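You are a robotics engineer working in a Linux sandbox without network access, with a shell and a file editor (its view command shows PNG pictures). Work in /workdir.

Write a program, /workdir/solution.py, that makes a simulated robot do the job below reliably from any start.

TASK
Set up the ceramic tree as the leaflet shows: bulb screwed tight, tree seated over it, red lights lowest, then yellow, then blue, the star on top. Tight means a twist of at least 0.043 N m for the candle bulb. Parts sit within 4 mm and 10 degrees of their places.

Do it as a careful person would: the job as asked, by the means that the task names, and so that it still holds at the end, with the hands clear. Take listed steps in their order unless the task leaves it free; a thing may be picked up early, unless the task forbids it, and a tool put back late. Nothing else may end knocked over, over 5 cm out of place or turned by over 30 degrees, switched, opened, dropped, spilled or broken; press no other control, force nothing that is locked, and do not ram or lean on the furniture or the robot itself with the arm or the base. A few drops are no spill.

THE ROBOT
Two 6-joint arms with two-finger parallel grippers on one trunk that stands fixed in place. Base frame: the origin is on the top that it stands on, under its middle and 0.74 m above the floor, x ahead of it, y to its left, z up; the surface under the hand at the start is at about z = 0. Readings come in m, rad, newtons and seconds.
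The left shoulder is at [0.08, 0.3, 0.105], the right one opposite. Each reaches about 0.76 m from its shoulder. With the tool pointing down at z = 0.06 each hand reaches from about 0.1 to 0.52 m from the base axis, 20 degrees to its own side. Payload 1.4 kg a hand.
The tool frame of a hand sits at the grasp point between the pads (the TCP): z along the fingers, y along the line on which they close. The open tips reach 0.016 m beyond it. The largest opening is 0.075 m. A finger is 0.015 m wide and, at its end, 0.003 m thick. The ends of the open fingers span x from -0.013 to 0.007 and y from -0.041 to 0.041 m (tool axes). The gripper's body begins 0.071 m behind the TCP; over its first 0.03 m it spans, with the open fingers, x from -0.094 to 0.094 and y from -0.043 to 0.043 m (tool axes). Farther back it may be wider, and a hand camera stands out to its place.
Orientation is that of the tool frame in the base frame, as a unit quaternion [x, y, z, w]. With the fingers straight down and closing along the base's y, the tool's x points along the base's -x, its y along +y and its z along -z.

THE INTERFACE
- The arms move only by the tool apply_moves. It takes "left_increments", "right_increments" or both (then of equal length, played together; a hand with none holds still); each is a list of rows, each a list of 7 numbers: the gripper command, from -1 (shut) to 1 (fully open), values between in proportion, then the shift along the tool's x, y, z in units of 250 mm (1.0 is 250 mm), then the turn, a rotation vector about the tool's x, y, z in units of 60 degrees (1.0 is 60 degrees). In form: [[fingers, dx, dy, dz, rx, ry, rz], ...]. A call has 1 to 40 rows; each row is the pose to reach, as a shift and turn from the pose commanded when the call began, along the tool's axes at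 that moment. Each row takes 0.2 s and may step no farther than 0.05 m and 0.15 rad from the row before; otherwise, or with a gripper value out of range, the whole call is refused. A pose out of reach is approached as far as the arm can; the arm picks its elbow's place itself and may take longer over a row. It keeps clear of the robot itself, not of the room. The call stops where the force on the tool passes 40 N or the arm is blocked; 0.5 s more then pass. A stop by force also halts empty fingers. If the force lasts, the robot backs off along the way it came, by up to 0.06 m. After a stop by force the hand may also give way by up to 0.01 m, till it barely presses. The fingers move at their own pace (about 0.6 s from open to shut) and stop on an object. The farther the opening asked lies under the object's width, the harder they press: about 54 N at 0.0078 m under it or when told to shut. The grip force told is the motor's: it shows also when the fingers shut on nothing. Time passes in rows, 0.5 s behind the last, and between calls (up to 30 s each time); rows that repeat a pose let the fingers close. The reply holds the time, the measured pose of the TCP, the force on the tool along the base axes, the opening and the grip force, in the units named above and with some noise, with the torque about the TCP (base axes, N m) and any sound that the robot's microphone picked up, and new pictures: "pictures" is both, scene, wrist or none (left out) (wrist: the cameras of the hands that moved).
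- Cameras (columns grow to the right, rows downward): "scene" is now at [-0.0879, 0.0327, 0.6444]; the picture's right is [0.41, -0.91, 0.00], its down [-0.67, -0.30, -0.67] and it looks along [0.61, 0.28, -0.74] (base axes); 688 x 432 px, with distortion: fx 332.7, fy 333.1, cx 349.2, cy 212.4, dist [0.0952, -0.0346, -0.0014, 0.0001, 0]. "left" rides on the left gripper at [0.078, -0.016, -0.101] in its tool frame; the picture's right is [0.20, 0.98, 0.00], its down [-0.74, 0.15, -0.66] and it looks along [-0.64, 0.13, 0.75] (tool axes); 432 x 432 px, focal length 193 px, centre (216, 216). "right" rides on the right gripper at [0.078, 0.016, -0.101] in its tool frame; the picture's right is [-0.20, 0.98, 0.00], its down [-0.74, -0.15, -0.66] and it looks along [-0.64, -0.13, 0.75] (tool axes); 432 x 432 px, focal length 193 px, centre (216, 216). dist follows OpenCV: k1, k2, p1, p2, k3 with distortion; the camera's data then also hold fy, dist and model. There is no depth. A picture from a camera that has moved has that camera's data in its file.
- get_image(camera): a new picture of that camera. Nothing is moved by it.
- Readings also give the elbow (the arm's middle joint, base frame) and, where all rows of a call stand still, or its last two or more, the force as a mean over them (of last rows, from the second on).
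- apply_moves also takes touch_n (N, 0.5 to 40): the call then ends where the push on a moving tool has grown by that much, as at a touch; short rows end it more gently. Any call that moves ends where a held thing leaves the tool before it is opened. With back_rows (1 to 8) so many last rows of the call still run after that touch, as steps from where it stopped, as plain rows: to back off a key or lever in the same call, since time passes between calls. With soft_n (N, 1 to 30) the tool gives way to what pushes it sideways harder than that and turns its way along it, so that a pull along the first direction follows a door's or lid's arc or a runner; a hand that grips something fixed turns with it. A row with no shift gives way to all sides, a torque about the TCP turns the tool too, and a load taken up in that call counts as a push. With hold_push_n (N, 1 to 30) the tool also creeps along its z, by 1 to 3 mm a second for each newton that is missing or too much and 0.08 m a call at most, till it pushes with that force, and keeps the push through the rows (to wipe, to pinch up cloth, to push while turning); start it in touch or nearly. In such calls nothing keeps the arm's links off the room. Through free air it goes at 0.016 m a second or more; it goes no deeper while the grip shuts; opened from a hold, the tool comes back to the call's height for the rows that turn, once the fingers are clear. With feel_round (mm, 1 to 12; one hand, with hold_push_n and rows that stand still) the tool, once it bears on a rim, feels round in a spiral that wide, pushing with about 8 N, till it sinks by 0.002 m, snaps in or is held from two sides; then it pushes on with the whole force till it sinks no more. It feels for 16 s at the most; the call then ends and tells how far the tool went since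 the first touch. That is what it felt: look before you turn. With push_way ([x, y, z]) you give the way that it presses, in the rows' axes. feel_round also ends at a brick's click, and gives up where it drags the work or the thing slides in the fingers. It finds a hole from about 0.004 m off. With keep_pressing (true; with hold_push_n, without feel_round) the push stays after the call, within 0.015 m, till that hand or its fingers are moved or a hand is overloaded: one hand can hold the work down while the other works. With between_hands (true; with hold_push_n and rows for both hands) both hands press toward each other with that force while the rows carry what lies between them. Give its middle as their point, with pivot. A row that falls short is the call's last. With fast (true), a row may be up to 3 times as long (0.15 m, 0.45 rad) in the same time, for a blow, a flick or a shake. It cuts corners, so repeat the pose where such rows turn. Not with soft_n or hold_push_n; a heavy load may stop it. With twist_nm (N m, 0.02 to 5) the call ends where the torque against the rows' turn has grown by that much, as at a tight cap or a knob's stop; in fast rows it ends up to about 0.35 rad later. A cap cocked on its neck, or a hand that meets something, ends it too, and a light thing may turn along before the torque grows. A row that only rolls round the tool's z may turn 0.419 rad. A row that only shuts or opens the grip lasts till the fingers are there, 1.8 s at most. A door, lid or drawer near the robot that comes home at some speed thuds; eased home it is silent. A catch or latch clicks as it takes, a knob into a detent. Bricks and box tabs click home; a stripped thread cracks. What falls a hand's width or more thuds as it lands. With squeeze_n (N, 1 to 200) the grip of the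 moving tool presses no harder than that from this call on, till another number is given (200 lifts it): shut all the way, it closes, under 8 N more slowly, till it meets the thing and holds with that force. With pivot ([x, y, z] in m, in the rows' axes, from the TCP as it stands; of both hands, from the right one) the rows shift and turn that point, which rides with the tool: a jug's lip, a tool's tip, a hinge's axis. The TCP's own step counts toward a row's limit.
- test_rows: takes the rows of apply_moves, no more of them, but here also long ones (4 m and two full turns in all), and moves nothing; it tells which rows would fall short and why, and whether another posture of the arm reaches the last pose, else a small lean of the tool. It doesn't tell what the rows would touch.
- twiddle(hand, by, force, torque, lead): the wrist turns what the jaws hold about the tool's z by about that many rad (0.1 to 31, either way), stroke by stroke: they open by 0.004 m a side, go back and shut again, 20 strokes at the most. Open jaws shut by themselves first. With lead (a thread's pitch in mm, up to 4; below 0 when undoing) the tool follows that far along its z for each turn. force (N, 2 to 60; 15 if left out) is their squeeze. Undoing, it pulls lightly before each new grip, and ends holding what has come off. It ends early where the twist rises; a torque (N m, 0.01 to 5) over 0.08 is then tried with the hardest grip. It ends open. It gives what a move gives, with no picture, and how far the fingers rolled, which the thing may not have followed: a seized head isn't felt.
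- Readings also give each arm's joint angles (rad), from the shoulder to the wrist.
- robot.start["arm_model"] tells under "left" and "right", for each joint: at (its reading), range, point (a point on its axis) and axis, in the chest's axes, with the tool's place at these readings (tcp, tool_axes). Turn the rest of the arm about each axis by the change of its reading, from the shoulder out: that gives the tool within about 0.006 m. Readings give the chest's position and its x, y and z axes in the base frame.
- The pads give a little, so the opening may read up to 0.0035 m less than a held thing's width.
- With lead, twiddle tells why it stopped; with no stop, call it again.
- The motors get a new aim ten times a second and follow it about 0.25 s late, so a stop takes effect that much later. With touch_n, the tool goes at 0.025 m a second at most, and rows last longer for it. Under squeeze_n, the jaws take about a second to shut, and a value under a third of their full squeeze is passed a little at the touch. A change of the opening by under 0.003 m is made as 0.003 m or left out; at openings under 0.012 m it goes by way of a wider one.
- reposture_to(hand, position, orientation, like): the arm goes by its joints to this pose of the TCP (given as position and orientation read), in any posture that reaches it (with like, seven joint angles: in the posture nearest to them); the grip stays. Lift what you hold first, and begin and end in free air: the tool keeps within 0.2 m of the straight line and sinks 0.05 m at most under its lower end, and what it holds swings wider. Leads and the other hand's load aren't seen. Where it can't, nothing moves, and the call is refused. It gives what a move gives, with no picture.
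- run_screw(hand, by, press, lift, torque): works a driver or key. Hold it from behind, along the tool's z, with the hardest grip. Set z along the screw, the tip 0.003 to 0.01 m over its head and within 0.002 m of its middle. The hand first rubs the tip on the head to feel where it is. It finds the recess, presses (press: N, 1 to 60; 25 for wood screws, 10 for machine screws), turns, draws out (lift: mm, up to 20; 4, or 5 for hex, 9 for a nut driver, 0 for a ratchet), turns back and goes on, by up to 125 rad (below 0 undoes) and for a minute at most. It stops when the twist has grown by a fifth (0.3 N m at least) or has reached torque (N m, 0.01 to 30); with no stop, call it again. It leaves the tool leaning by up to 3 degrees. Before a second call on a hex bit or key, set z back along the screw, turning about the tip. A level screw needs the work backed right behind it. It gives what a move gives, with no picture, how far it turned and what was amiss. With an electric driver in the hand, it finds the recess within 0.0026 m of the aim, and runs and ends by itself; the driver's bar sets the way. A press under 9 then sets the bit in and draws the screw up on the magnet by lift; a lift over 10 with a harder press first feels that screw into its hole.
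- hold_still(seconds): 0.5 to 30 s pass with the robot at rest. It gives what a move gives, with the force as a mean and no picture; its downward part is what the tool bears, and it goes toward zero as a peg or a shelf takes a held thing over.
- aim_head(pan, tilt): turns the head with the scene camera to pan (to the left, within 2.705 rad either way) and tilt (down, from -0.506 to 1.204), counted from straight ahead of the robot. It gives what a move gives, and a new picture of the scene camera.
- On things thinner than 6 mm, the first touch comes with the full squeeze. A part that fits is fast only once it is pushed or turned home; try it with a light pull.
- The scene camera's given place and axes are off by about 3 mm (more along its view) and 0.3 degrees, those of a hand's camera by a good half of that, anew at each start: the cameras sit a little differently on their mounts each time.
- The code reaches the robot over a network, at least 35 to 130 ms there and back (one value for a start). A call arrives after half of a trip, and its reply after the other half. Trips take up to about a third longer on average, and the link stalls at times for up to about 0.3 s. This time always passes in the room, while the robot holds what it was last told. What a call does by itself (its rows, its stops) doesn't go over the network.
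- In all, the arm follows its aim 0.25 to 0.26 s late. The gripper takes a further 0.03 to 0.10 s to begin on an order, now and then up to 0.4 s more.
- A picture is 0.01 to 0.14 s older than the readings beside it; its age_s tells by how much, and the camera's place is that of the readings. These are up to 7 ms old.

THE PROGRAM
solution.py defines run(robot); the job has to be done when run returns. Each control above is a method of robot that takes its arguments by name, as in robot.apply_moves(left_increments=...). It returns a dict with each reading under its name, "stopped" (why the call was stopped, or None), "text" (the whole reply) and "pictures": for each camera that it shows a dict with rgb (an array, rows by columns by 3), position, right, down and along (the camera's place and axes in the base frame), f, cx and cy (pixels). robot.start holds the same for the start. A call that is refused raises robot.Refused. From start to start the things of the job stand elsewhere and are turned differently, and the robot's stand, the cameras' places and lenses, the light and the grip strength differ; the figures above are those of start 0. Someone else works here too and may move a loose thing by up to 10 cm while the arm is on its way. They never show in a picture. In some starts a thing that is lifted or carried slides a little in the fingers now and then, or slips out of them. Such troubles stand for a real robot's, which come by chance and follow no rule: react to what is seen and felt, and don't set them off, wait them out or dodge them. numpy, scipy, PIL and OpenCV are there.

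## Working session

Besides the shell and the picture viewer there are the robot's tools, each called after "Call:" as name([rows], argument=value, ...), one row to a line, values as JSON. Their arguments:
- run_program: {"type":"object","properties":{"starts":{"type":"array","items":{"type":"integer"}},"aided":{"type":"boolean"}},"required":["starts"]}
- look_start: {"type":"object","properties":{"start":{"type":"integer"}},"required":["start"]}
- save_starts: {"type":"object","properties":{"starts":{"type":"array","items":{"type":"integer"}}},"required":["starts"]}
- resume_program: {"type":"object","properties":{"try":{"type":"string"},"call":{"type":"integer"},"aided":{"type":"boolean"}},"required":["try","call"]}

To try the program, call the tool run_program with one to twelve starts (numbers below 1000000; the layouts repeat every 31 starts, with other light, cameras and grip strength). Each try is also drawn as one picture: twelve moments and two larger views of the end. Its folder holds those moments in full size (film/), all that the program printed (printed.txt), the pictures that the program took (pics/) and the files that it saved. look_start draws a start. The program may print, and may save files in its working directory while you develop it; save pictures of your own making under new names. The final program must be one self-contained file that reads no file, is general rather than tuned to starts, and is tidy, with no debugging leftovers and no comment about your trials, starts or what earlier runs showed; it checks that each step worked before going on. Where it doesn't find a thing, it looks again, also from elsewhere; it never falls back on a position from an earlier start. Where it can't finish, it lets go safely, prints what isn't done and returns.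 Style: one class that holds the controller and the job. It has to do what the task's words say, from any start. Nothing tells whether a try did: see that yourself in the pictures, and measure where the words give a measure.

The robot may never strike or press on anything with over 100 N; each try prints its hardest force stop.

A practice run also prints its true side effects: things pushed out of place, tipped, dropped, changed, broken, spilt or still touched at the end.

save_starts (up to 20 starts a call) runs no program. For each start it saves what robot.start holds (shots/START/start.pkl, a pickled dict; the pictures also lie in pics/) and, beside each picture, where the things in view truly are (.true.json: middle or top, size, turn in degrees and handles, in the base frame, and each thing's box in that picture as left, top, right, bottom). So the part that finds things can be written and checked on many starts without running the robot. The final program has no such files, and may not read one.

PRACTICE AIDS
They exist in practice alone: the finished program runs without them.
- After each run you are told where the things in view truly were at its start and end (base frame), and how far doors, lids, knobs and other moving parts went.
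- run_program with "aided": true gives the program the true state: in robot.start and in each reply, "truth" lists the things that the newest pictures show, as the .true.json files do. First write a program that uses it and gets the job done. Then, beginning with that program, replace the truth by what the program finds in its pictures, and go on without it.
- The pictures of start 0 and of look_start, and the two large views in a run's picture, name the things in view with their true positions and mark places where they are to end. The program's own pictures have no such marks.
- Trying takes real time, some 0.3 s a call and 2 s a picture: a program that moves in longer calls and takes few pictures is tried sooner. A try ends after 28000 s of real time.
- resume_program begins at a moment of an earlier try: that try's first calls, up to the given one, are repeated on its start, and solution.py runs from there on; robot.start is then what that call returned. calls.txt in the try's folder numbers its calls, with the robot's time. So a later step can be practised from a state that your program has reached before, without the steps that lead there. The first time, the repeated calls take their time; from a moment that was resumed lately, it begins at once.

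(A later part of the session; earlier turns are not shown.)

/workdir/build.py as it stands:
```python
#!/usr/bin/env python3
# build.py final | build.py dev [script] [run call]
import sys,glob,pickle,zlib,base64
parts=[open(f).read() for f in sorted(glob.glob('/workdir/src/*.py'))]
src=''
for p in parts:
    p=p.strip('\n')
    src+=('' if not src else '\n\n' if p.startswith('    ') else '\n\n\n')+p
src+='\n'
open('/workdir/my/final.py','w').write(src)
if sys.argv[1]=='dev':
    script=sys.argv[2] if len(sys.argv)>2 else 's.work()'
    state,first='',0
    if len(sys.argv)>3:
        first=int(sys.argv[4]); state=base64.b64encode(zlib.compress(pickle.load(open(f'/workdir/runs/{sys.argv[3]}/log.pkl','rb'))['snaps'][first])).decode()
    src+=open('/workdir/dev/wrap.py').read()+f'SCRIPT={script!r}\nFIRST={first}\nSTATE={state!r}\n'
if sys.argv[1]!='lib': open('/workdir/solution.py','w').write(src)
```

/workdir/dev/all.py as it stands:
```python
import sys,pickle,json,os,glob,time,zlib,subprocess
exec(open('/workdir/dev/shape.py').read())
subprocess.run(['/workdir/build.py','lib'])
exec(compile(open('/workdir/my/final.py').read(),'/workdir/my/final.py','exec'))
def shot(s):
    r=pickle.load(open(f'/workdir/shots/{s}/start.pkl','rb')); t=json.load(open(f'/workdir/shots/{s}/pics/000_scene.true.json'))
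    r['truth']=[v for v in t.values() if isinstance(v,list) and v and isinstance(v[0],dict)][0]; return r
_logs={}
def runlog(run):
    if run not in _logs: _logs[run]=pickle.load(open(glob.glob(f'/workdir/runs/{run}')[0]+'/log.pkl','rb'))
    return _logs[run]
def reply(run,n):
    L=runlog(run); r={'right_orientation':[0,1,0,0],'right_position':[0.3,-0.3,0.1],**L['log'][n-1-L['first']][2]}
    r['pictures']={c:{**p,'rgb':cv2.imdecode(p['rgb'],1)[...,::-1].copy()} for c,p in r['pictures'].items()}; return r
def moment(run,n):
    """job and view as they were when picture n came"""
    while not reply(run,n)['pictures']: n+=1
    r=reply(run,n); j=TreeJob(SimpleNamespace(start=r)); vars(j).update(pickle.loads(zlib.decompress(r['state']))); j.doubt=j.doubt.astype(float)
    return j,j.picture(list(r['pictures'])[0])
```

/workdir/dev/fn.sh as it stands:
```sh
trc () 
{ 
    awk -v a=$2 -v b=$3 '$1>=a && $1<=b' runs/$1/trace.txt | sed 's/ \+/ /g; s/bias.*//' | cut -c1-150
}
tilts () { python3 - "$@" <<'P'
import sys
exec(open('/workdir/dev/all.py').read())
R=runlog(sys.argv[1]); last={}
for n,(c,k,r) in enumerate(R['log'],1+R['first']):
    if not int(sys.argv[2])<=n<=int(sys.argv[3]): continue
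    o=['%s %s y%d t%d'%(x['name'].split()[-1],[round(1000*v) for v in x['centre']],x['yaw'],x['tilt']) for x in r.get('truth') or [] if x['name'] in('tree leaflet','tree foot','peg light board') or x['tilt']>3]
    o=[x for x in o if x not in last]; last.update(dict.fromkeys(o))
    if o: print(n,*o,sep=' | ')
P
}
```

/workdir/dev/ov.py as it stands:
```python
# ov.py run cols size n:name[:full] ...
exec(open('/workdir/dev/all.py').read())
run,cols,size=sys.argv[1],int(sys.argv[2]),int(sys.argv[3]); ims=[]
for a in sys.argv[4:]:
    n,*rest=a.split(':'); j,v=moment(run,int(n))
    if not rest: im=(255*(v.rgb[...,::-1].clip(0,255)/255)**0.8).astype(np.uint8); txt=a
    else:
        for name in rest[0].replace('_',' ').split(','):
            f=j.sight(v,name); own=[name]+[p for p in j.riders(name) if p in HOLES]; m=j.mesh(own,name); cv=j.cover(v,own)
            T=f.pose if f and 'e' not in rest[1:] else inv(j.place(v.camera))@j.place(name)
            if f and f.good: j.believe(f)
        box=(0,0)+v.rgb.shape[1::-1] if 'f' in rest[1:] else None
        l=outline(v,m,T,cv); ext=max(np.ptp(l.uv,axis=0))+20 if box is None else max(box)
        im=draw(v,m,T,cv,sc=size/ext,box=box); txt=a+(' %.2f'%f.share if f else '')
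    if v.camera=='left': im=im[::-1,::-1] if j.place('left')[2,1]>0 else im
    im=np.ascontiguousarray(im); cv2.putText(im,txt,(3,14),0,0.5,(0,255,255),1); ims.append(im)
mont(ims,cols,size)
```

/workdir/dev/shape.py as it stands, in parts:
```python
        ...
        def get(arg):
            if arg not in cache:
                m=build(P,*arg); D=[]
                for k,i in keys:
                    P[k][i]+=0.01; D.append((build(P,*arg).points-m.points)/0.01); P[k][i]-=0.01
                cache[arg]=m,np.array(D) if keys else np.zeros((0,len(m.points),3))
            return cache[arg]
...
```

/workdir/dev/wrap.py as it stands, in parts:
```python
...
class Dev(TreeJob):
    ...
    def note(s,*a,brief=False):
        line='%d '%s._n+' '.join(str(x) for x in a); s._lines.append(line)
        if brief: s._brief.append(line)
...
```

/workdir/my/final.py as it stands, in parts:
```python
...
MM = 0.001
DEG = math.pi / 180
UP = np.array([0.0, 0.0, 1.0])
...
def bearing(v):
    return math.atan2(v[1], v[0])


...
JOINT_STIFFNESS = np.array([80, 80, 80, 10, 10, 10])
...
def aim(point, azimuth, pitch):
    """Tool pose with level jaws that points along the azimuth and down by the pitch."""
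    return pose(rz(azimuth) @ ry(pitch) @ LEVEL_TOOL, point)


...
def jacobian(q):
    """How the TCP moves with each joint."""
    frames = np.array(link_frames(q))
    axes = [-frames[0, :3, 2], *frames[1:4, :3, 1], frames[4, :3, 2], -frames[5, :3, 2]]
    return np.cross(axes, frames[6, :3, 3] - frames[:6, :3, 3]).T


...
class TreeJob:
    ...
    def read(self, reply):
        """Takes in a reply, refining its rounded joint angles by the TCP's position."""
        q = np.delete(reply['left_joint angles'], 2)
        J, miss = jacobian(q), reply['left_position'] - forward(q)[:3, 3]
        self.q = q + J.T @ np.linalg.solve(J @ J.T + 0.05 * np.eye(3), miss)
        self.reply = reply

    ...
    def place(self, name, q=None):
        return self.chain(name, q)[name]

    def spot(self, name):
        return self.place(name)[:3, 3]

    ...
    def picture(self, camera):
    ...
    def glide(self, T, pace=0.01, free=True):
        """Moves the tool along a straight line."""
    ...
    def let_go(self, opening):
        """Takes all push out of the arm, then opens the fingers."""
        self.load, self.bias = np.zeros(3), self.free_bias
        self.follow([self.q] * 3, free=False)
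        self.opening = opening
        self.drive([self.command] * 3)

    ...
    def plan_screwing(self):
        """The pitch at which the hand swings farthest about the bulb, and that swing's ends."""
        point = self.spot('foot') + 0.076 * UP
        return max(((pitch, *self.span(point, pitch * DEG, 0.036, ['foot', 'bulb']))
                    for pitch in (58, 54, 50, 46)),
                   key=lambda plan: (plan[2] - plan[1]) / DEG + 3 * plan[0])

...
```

View /workdir/my/m.jpg

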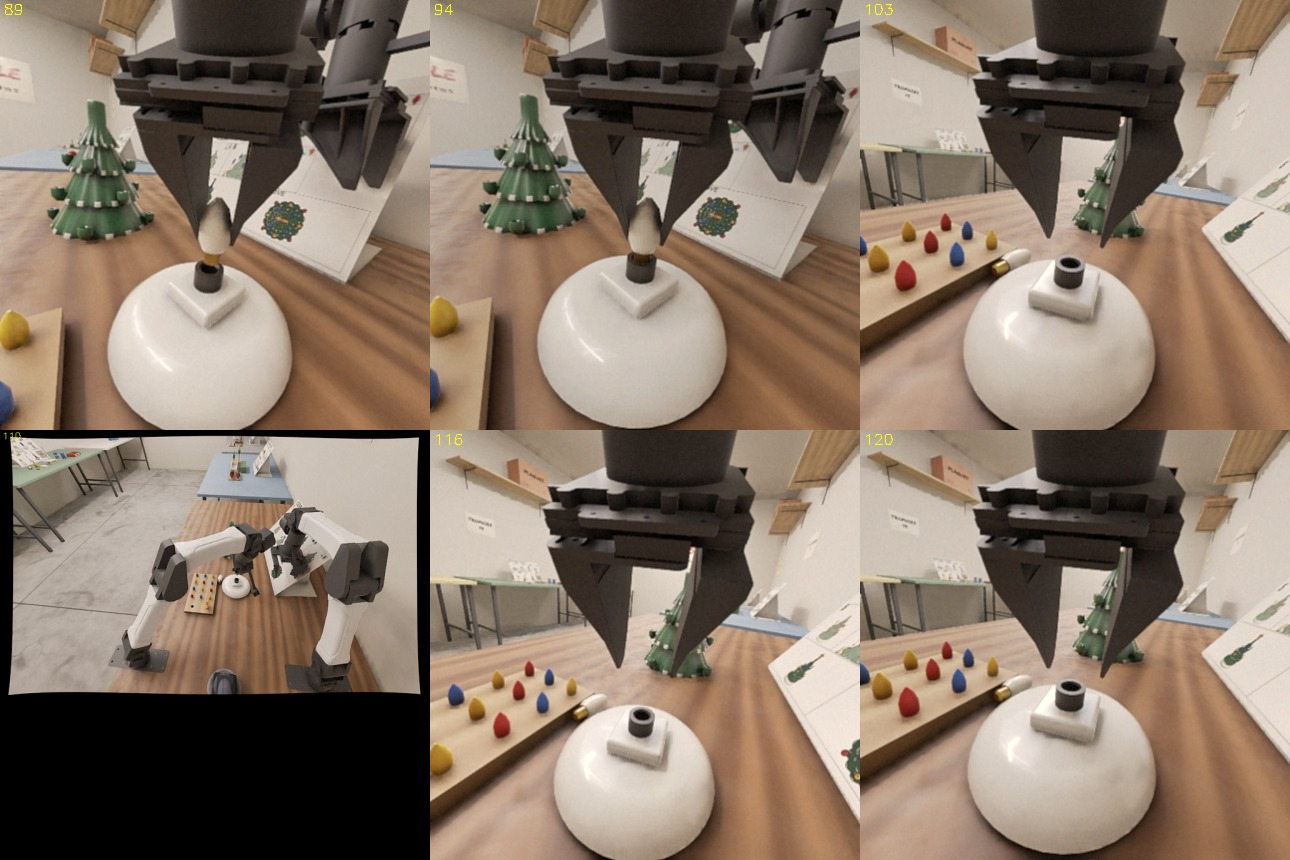

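```bash
cd /workdir; cat > /tmp/s.py <<'P'
def show(t):
    s.picture('left'); s.note(t,[(x['name'],x['centre'],x['yaw'],x['tilt']) for x in s.reply['truth'] if x['name'] in('candle bulb',)],s.reply['left_position'][2],brief=True)
pitch, low, high = s.plan_screwing()
grasp=lambda a,push=0: aim(s.spot('bulb') + (0.032 - push) * UP, a, pitch * DEG)
show('0')
for a in np.linspace(bearing(s.place('tool')[:3, 2]), low, 5)[1:]:
    s.glide(grasp(a, 2 * MM), free=False); show('s')
s.let_go(0.036); show('open')
for a in np.linspace(low,high,4)[1:]:
    s.glide(grasp(a)); show('b')
s.note([x['centre'] for x in s.reply['truth'] if x['name']=='tree foot'],brief=True)
P
./build.py dev "$(cat /tmp/s.py)" 035_start224 94
```

```text
(no output)
```

Call:
resume_program(try="035_start224", call=94, aided=true)

```text
start 224: the program ran to its end; ended at 196 s after 17 calls; force stops 0; side effects: none; picture: runs/036_start224/film.png
truly, at the start (base frame, m): tree foot middle [0.565, -0.011, 0.027], turned -167.0 degrees; glazed tree middle [0.753, -0.024, 0.094], turned -158.0 degrees; peg light middle [0.435, 0.166, 0.022], turned 180.0 degrees; peg light middle [0.395, 0.126, 0.022], turned 180.0 degrees; peg light middle [0.355, 0.086, 0.022], turned 180.0 degrees; peg light middle [0.315, 0.166, 0.022], turned 180.0 degrees; peg light middle [0.435, 0.086, 0.022], turned 180.0 degrees; peg light middle [0.395, 0.166, 0.022], turned 180.0 degrees; peg light middle [0.355, 0.126, 0.022], turned 180.0 degrees; peg light middle [0.315, 0.086, 0.022], turned 180.0 degrees; peg light middle [0.435, 0.126, 0.022], turned 180.0 degrees; peg light middle [0.395, 0.086, 0.022], turned 180.0 degrees; peg light middle [0.355, 0.166, 0.022], turned 180.0 degrees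; peg light middle [0.315, 0.126, 0.022], turned 180.0 degrees; tree star middle [0.27, 0.091, 0.035], turned 180.0 degrees; candle bulb middle [0.27, 0.156, 0.029], turned 180.0 degrees
truly, at the end (base frame, m): tree foot middle [0.404, -0.025, 0.027], turned -168.0 degrees; glazed tree middle [0.666, 0.017, 0.094], turned -158.0 degrees; peg light middle [0.435, 0.166, 0.022], turned 180.0 degrees; peg light middle [0.395, 0.126, 0.022], turned 180.0 degrees; peg light middle [0.354, 0.086, 0.022], turned 180.0 degrees; peg light middle [0.315, 0.166, 0.022], turned 180.0 degrees; peg light middle [0.434, 0.086, 0.022], turned 180.0 degrees; peg light middle [0.395, 0.166, 0.022], turned 180.0 degrees; peg light middle [0.355, 0.126, 0.022], turned 180.0 degrees; peg light middle [0.314, 0.086, 0.022], turned 180.0 degrees; peg light middle [0.435, 0.126, 0.022], turned 180.0 degrees; peg light middle [0.394, 0.086, 0.022], turned 180.0 degrees; peg light middle [0.355, 0.166, 0.022], turned 180.0 degrees; peg light middle [0.315, 0.126, 0.022], turned 180.0 degrees; tree star middle [0.269, 0.091, 0.035], turned 180.0 degrees; candle bulb middle [0.404, -0.025, 0.073], turned 115.0 degrees
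94 0 [('candle bulb', [0.403, -0.025, 0.074], 172.0, 0)] 0.1057
96 s [('candle bulb', [0.402, -0.027, 0.077], 157.0, 0)] 0.1076
98 s [('candle bulb', [0.402, -0.026, 0.077], 142.0, 0)] 0.107
100 s [('candle bulb', [0.402, -0.026, 0.077], 127.0, 0)] 0.1054
102 s [('candle bulb', [0.402, -0.026, 0.076], 112.0, 1)] 0.1022
105 open [('candle bulb', [0.404, -0.025, 0.073], 115.0, 0)] 0.1032
107 b [('candle bulb', [0.404, -0.025, 0.073], 115.0, 0)] 0.1064
109 b [('candle bulb', [0.404, -0.025, 0.073], 115.0, 0)] 0.1089
111 b [('candle bulb', [0.404, -0.025, 0.073], 115.0, 0)] 0.0993
111 [[0.404, -0.025, 0.027]]
calls 111 pics 8 cpu 1
```

```bash
cd /workdir; . dev/fn.sh; trc 035_start267 886 925 | grep -v "saw [byr][lae][udl]" | cut -c1-115; cat > /tmp/q.py <<'P'
exec(open('/workdir/dev/all.py').read())
np.set_printoptions(precision=3,suppress=True,linewidth=200)
R=runlog('035_start267')
for n in range(888,901):
    r=R['log'][n-1][2]
    print(n,r['time'],r['left_position'],r['left_contact_force'],r['left_torque'],r['left_grip_width'],r['q'],r.get('command',r['q'])-r['q'])
P
python3 /tmp/q.py; python3 dev/ov.py 035_start267 3 430 890 897 902
```

```text
886 move 2 by [ 8.9 -7.4 -19.8] err [ 1.2 -0.6 -0.5] 
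887 move 2 by [ 9.4 -6.8 -21.3] err [0.5 0.3 0.5] 
888 move 2 by [ 7.7 -5.2 -21.8] err [-0.2 0.4 0.2] 
889 move 4 by [-0.7 -0.6 0.4] err [-0.6 -0.2 0.3] 
890 saw tree sh 0.60 n 737 sur 0.6 [ 0.4 0.4 0.3 0.1 0.1 -0. ] at [494.2 136.8 27.9] err
891 move 6 by [ 11.3 -0.4 -26.6] err [-0. 1. -3.1] 
892 saw tree sh 0.56 n 635 sur 1.3 [ 0.9 -1.1 0. 0. -0.1 0.1] at [494.2 136.9 27.9] err
893 move 6 by [ 7.9 2. -21.1] err [ 0.2 0.3 -0.8] 
894 saw tree sh 0.63 n 488 sur 0.7 [ 0.9 0.1 -0. -0.1 -0. 0. ] at [494.2 136.9 27.9] err
894 > shut cup t=1655
895 > drag tree t=1657
896 move 12 by [40. -1.7 0.2] err [18.1 0.7 1.5] 
897 saw tree sh 0.60 n 484 sur 1.3 [ 4.2 0.2 0.5 -0.3 0.2 2.1] at [512.6 136.8 27.9] err
898 TEXT ['stopped in row 13 (left hand): the force on the tool passed its limit at 40 N (the readings are from aft
898 SETBACK drag the arm stopped: stopped in row 13 (left hand): the force on the tool passed its limit at 40 N (th
898 > recover t=1664
898 > let_go t=1664
899 move 3 by [0. 0. 0.] err [-0.3 -0. 0.1] 
901 move 12 by [-19.9 -0.2 45. ] err [-1.3 -0.7 3.4] 
902 sight scene tree BAD sh 0.27 n 63 sur 3.1 [-0.1 2.1 4.9 -0.3 -0.4 -0. ]
902 sight scene tree BAD sh 0.06 n 611 sur 1.4 [ 7.3 -10.5 0.1 0. 0. -23. ]
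902 sight scene tree BAD sh 0.12 n 218 sur 0.4 [ 0.9 0.4 -1.1 -0. 0. -5.8]
902 sight scene tree BAD sh 0.06 n 646 sur 0.8 [ 0.6 1.7 -0.1 -0. 0. 32. ]
902 sight scene tree BAD sh 0.07 n 550 sur 1.6 [ 6.7 -7.1 1.3 0. 0. -53.9]
902 sight scene tree BAD sh 0.27 n 63 sur 3.1 [-0.1 2.1 4.9 -0.3 -0.4 -0. ]
902 saw tree sh 0.64 n 65 sur 1.6 SLACK [-23.5 -11. -4.6 -0.3 -0.1 0.4] at [534.2 133. 28. ] err
902 > survey t=1671
902 > travel t=1671
903 move 14 by [-168.5 166.7 106.4] err [0.7 0.6 1. ] 
904 saw leaflet sh 0.79 n 542 sur 0.1 [-0.1 -0.2 0.3 0. 0. 0. ] at [ 407.8 -197.4 3.7] yaw-97 err
904 saw board sh 0.65 n 369 sur 1.8 [-1.1 -0. -1.5 0.1 0. 0. ] at [294.7 75.3 0.1] err
904 saw tree sh 0.74 n 534 sur 1.2 [-1.5 -1.5 -1.4 0.2 0. -0.8] at [535. 133. 28.] err
905 saw board sh 0.67 n 383 sur 1.3 [-0.9 -2.1 1.4 0. -0.1 0.1] at [294.7 75.3 0.1] err
905 saw tree sh 0.78 n 311 sur 1.2 [-0.9 -0.4 0.1 0.2 -0.1 0.2] at [535.1 133.1 28. ] err
905 > make_way t=1679
905 > close_in tree t=1679
905 > travel tree t=1679
906 move 9 by [127.5 -85.5 -66.5] err [-0.8 -2. -2.4] 
907 saw tree sh 0.67 n 648 sur 0.5 [-0.7 0. -0.7 0. -0. 0. ] at [535.2 133. 27.9] err
908 move 2 by [ 11.4 -21.1 -11.5] err [-0.9 -1.1 -1.9] 
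909 move 2 by [ 9.3 -21.3 -10.7] err [-0. -0.6 -1.3] 
910 move 2 by [ 8.1 -21.5 -9.8] err [0.1 0.5 0.8] 
911 move 2 by [ 6.1 -21. -7.2] err [-1.2 -0.3 -0.5] 
912 move 4 by [-0.6 -0.4 -0.4] err [0.4 0. 0.7] 
913 saw tree sh 0.59 n 740 sur 0.4 [ 0.6 0.6 0.1 0.1 -0. -0. ] at [535.1 133. 27.9] err
914 move 6 by [ 12.1 0.1 -26.2] err [-0.4 1.1 -1.4] 
915 saw tree sh 0.54 n 603 sur 1.7 [ 1.1 -1.3 0.1 0. -0.2 0.3] at [535. 133.1 28. ] err
916 move 6 by [ 7.4 2.3 -19.2] err [ 0.7 0.7 -0.7] 
917 move 4 by [ 0.7 0.5 -0.8] err [0.4 0.8 1.1] 
918 move 4 by [0.4 0.8 1.1] err [-0. -0.6 1.6] 
919 move 4 by [-0. -0.6 1.6] err [ 0.1 -0.5 1.4] 
920 move 4 by [ 0.1 -0.6 1.4] err [-0.2 -0.2 1.3] 
921 saw tree sh 0.62 n 496 sur 1.0 [ 1.2 0.6 0.2 -0.1 0.1 0.1] at [534.9 133.2 28. ] err
921 > shut cup t=1702
922 > drag tree t=1704
923 move 12 by [39.9 -1.7 0.2] err [20.3 -1.1 0.9] 
924 saw tree sh 0.57 n 464 sur 0.5 [ 1.5 1.6 0.1 0. 0.1 -0.4] at [552.5 132.4 28. ] err
925 move 12 by [39.9 -1.7 1. ] err [16.1 -0.1 1.7] 
888 1646.8 [0.3935, 0.1192, 0.0978] [-1.1, 1.0, -0.3] [0.06, 0.01, -0.03] 0.0302 [ 0.653 -0.069  2.195  0.244  2.054  0.49 ] [ 0.001  0.002 -0.005 -0.001  0.002 -0.002]
889 1648.4 [0.3933, 0.1189, 0.098] [-0.4, 1.2, -0.7] [0.0, 0.0, 0.02] 0.0302 [ 0.654 -0.07   2.195  0.244  2.054  0.49 ] [ 0.001 -0.    -0.003 -0.001 -0.001 -0.001]
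890 1649.2 [0.3933, 0.1189, 0.098] [-0.3, 0.5, -0.4] [-0.01, -0.04, 0.0] 0.0302 [ 0.654 -0.07   2.195  0.244  2.054  0.49 ] [0. 0. 0. 0. 0. 0.]
891 1651.3 [0.4046, 0.1174, 0.0746] [-1.2, 0.1, -0.6] [0.03, 0.01, 0.04] 0.0302 [ 0.635 -0.     2.232  0.127  2.042  0.476] [-0.004  0.004  0.004 -0.012 -0.008 -0.005]
892 1652.1 [0.4046, 0.1174, 0.0746] [0.1, 0.1, -0.2] [0.0, 0.04, 0.03] 0.0302 [ 0.635 -0.     2.232  0.127  2.042  0.476] [0. 0. 0. 0. 0. 0.]
893 1654.2 [0.4122, 0.1192, 0.0544] [-0.6, -0.3, 0.5] [-0.01, 0.04, -0.01] 0.0302 [0.616 0.057 2.264 0.031 2.028 0.461] [-0.004  0.006 -0.003 -0.003 -0.008 -0.004]
894 1655.0 [0.4122, 0.1193, 0.0544] [-0.9, 0.1, 0.3] [0.03, 0.02, 0.02] 0.0302 [0.616 0.057 2.264 0.031 2.028 0.461] [0. 0. 0. 0. 0. 0.]
895 1656.7 [0.4121, 0.1191, 0.054] [0.1, 0.0, 1.7] [0.07, 0.03, 0.03] 0.0151 [0.613 0.057 2.264 0.031 2.021 0.457] [0. 0. 0. 0. 0. 0.]
896 1660.0 [0.4342, 0.1166, 0.0525] [-15.5, 5.5, 5.1] [-0.27, 0.06, 0.1] 0.0151 [0.572 0.155 2.119 0.134 1.979 0.45 ] [-0.018  0.03  -0.014 -0.133  0.035 -0.009]
897 1660.8 [0.4342, 0.1167, 0.0525] [-11.8, 2.3, 7.2] [-0.21, 0.08, 0.09] 0.0151 [0.572 0.155 2.119 0.134 1.979 0.452] [0. 0. 0. 0. 0. 0.]
898 1664.2 [0.4566, 0.1136, 0.0517] [0.7, 0.5, -0.1] [0.07, 0.13, -0.06] 0.0151 [0.552 0.229 2.038 0.132 1.983 0.445] [0. 0. 0. 0. 0. 0.]
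899 1665.6 [0.4568, 0.1137, 0.0516] [-3.6, 0.8, 1.6] [-0.11, -0.16, 0.08] 0.0151 [0.552 0.23  2.038 0.131 1.983 0.445] [-0.003  0.004 -0.002 -0.003 -0.007 -0.004]
900 1667.2 [0.4571, 0.1129, 0.052] [-2.5, 0.0, 1.3] [0.0, -0.03, 0.01] 0.027 [0.551 0.231 2.034 0.133 1.977 0.443] [0. 0. 0. 0. 0. 0.]
```

View /workdir/my/m.jpg

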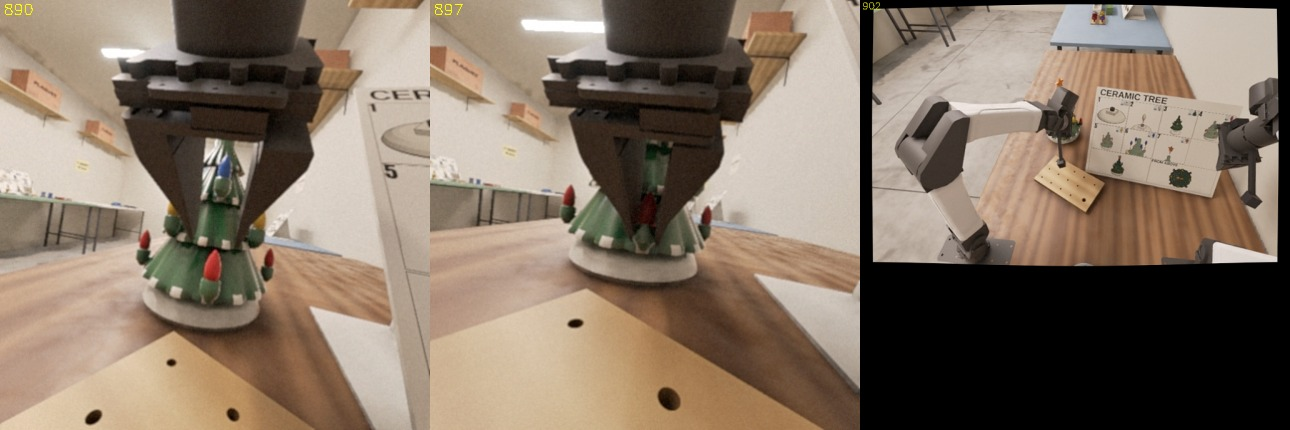

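```bash
cd /workdir; cat > /tmp/q.py <<'P'
exec(open('/workdir/dev/all.py').read())
import re
np.set_printoptions(precision=1,suppress=True,linewidth=200)
for run in ('035_start267','033_start205','033_start236'):
    R=runlog(run); t=open(f'/workdir/runs/{run}/trace.txt').read()
    for m in list(re.finditer(r'^(\d+) > drag (\w+)',t,re.M)):
        n=int(m[1])+1; o=[]
        while 'goal' in (r:=R['log'][n-1][2]) and r['free'] and len(o)<6:
            J=jacobian(r['q']); F=np.linalg.lstsq(J.T/JOINT_STIFFNESS[:,None]**.5,(r['command']-r['q'])*JOINT_STIFFNESS**.5,rcond=None)[0]
            f=r['left_contact_force']; o.append('%.0f/%.0f(%.0f/%.0f)e%.0f'%(math.hypot(*F[:2]),F[2],math.hypot(*f[:2]),-f[2],np.linalg.norm(J@(r['goal']-r['q']))*1000)); n+=2
        print(run,m[1],m[2],*o)
    del _logs[run]
P
python3 /tmp/q.py; . dev/fn.sh; trc 035_start244 33 64 | grep -v -E "saw (board|foot|leaflet)" | cut -c1-110 | awk 'NR<8||NR>14'
```

```text
035_start267 34 foot 7/3(2/1)e15 5/3(3/0)e6 6/3(5/-0)e4 5/3(5/-1)e3 5/3(5/-0)e4
035_start267 69 tree 4/1(4/1)e5 4/1(4/1)e2 4/1(4/1)e1
035_start267 895 tree 12/-7(16/-5)e19
035_start267 922 tree 10/-5(13/-5)e21 11/-5(12/-5)e16 10/-4(12/-4)e10 10/-4(11/-4)e6 10/-3(11/-3)e4 10/-2(12/-2)e2
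033_start205 42 foot 5/2(7/0)e13 5/2(6/-0)e9 5/2(6/3)e7 5/2(5/3)e4 5/3(12/0)e9 5/3(5/-0)e6
033_start205 77 tree 3/1(3/-0)e5 4/1(5/2)e3
033_start205 958 tree 12/-6(12/-6)e19 12/-6(12/-5)e14 10/-4(6/-6)e7 10/-4(11/-3)e6 10/-3(11/-4)e4 10/-2(10/-2)e3
033_start236 35 foot 5/2(8/1)e11 5/2(6/2)e5 5/2(8/2)e2 5/2(7/3)e3 6/3(6/2)e3
033_start236 66 tree 4/1(10/1)e5 4/2(5/1)e2 4/1(4/1)e0
033_start236 834 tree 12/-8(12/-6)e22 13/-8(15/-7)e19 12/-7(14/-6)e13 11/-5(12/-4)e6 10/-4(14/0)e5 10/-4(11/-2)e8
33 sight left tree BAD sh 0.14 n 718 sur 1.8 [ 3.6 2. 1.9 -0.1 -0.2 0.3]
33 sight left tree BAD sh 0.17 n 765 sur 0.6 slack [ 17.9 -13.4 -0.1 -0.1 0.1 0.2]
34 move 3 by [-36.3 3.8 -12.4] err [-0.8 -0.9 2.6] 
34 SETBACK travel the tree has moved
34 > recover t=67
35 move 12 by [-17.7 11.1 44.5] err [-0.3 0.3 4.6] 
36 sight scene tree BAD sh 0.08 n 275 sur 1.0 [ 0.5 -1.4 0.3 0. 0. 0. ]
39 > fetch_foot t=79
39 > fetch_tree t=79
39 > close_in tree t=79
39 > travel tree t=79
40 move 26 by [ 473.4 -168.6 -12.9] err [ 1.7 -1.5 -2.4] 
41 saw tree sh 0.63 n 517 sur 1.4 [ 1.4 3.5 0.6 0.5 -0.2 -0. ] at [830.8 29.5 -0.1] err
42 move 2 by [ 11.1 -11.3 -7.9] err [-0.1 -1.6 -0.4] 
43 saw tree sh 0.58 n 539 sur 1.0 [-0.3 1.2 0.2 0.1 0. -0.1] at [831. 29.5 -0.1] err
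44 move 2 by [ 8.2 -11.4 -5.6] err [ 0.5 -0.4 -0.9] 
45 saw tree sh 0.56 n 565 sur 0.4 [-0.5 0.2 0. 0.1 0. -0. ] at [830.9 29.6 -0.1] err
46 move 2 by [ 7.5 -10. -6.4] err [0.3 0.2 1.2] 
47 saw tree sh 0.55 n 586 sur 0.6 [ 0.1 0.4 0. 0.1 -0.1 0.1] at [830.9 29.5 -0.1] err
48 move 2 by [ 6.1 -9.1 -4.6] err [-0.3 -0. -2.5] 
49 saw tree sh 0.53 n 590 sur 0.5 [ 0.3 0.2 0.1 0.1 -0.1 0.1] at [830.9 29.5 -0.1] err
50 move 4 by [ 0.5 2.7 -0.9] err [-0. 1.8 0.2] 
51 saw tree sh 0.50 n 643 sur 2.7 [ 0.4 1.7 -0. -0.1 -0.1 0.2] at [831.1 29.5 -0.1] err
52 move 6 by [ 11.9 -1.4 -26.7] err [ 0.4 0.4 -3.1] 
53 saw tree sh 0.60 n 673 sur 2.1 [ 0.9 1.5 0. -0.3 -0.2 0.4] at [831.3 29.5 -0.1] err
54 move 6 by [ 8.6 -1.4 -21.2] err [ 0. 0.6 -4.4] 
55 move 4 by [-0.2 0.1 -4.5] err [-0.6 0.2 -4.4] 
56 move 4 by [-0.6 0.2 -4.4] err [-0.6 -0.4 -2.7] 
57 move 4 by [-0.6 -0.4 -2.7] err [-0.2 0.4 -1.9] 
58 move 4 by [-0.2 0.4 -1.9] err [-0. 0.1 -1.6] 
59 move 4 by [-0. 0.1 -1.6] err [-0.2 -0. -1.7] 
60 move 4 by [-0.2 -0. -1.7] err [ 0.4 -0.5 0.3] 
61 saw tree sh 0.51 n 716 sur 3.2 [ 4.2 -0.3 -0.6 0. 0. -0.1] at [831.8 29.3 -0.1] err
62 move 4 by [ 2.7 -0.9 0.1] err [-0.2 -0.3 2.4] 
63 move 4 by [-0.4 -0.4 2.4] err [-0.3 -0.5 1. ] 
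64 saw tree sh 0.53 n 736 sur 0.5 SLACK [ 6.4 -0.8 0.2 0.1 0. -0.2] at [837.9 27. -0.1] err
64 SETBACK close_in a pose is out of reach
64 > recover t=118
```

```bash
cd /workdir; ls; wc -l src/*; cat build.py; cat ed.py
```

```text
build.py
dev
ed.py
my
pics
runs
shots
solution.py
src
start0
  226 src/a_geom.py
   59 src/b_mesh.py
  177 src/c_shapes.py
  261 src/d_vision.py
  296 src/e_belief.py
  253 src/f_motion.py
  571 src/g_job.py
 1843 total
#!/usr/bin/env python3
# build.py final | build.py dev [script] [run call]
import sys,glob,pickle,zlib,base64
parts=[open(f).read() for f in sorted(glob.glob('/workdir/src/*.py'))]
src=''
for p in parts:
    p=p.strip('\n')
    src+=('' if not src else '\n\n' if p.startswith('    ') else '\n\n\n')+p
src+='\n'
open('/workdir/my/final.py','w').write(src)
if sys.argv[1]=='dev':
    script=sys.argv[2] if len(sys.argv)>2 else 's.work()'
    state,first='',0
    if len(sys.argv)>3:
        first=int(sys.argv[4]); state=base64.b64encode(zlib.compress(pickle.load(open(f'/workdir/runs/{sys.argv[3]}/log.pkl','rb'))['snaps'][first])).decode()
    src+=open('/workdir/dev/wrap.py').read()+f'SCRIPT={script!r}\nFIRST={first}\nSTATE={state!r}\n'
if sys.argv[1]!='lib': open('/workdir/solution.py','w').write(src)
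def sub(f,old,new,n=1):
    f='/workdir/'+(f if '/' in f else 'src/'+f); s=open(f).read()
    assert s.count(old)==n,(f,s.count(old),old[:60])
    open(f,'w').write(s.replace(old,new))
def method(f,name,new):
    """replace a def (at any indent) by new text; '' deletes"""
    import re
    f='/workdir/'+(f if '/' in f else 'src/'+f); s=open(f).read()
    m=re.search(r'^( *)def '+name+r'\(',s,re.M); ind=len(m.group(1))
    e=re.search(r'\n\n+(?= {0,%d}[^ \n])|\n*\Z'%ind,s[m.end():])
    a,b=m.start(),m.end()+e.start()
    s=s[:a]+new.strip('\n')+s[b:] if new else s[:a]+s[m.end()+e.end():]
    open(f,'w').write(s)
```

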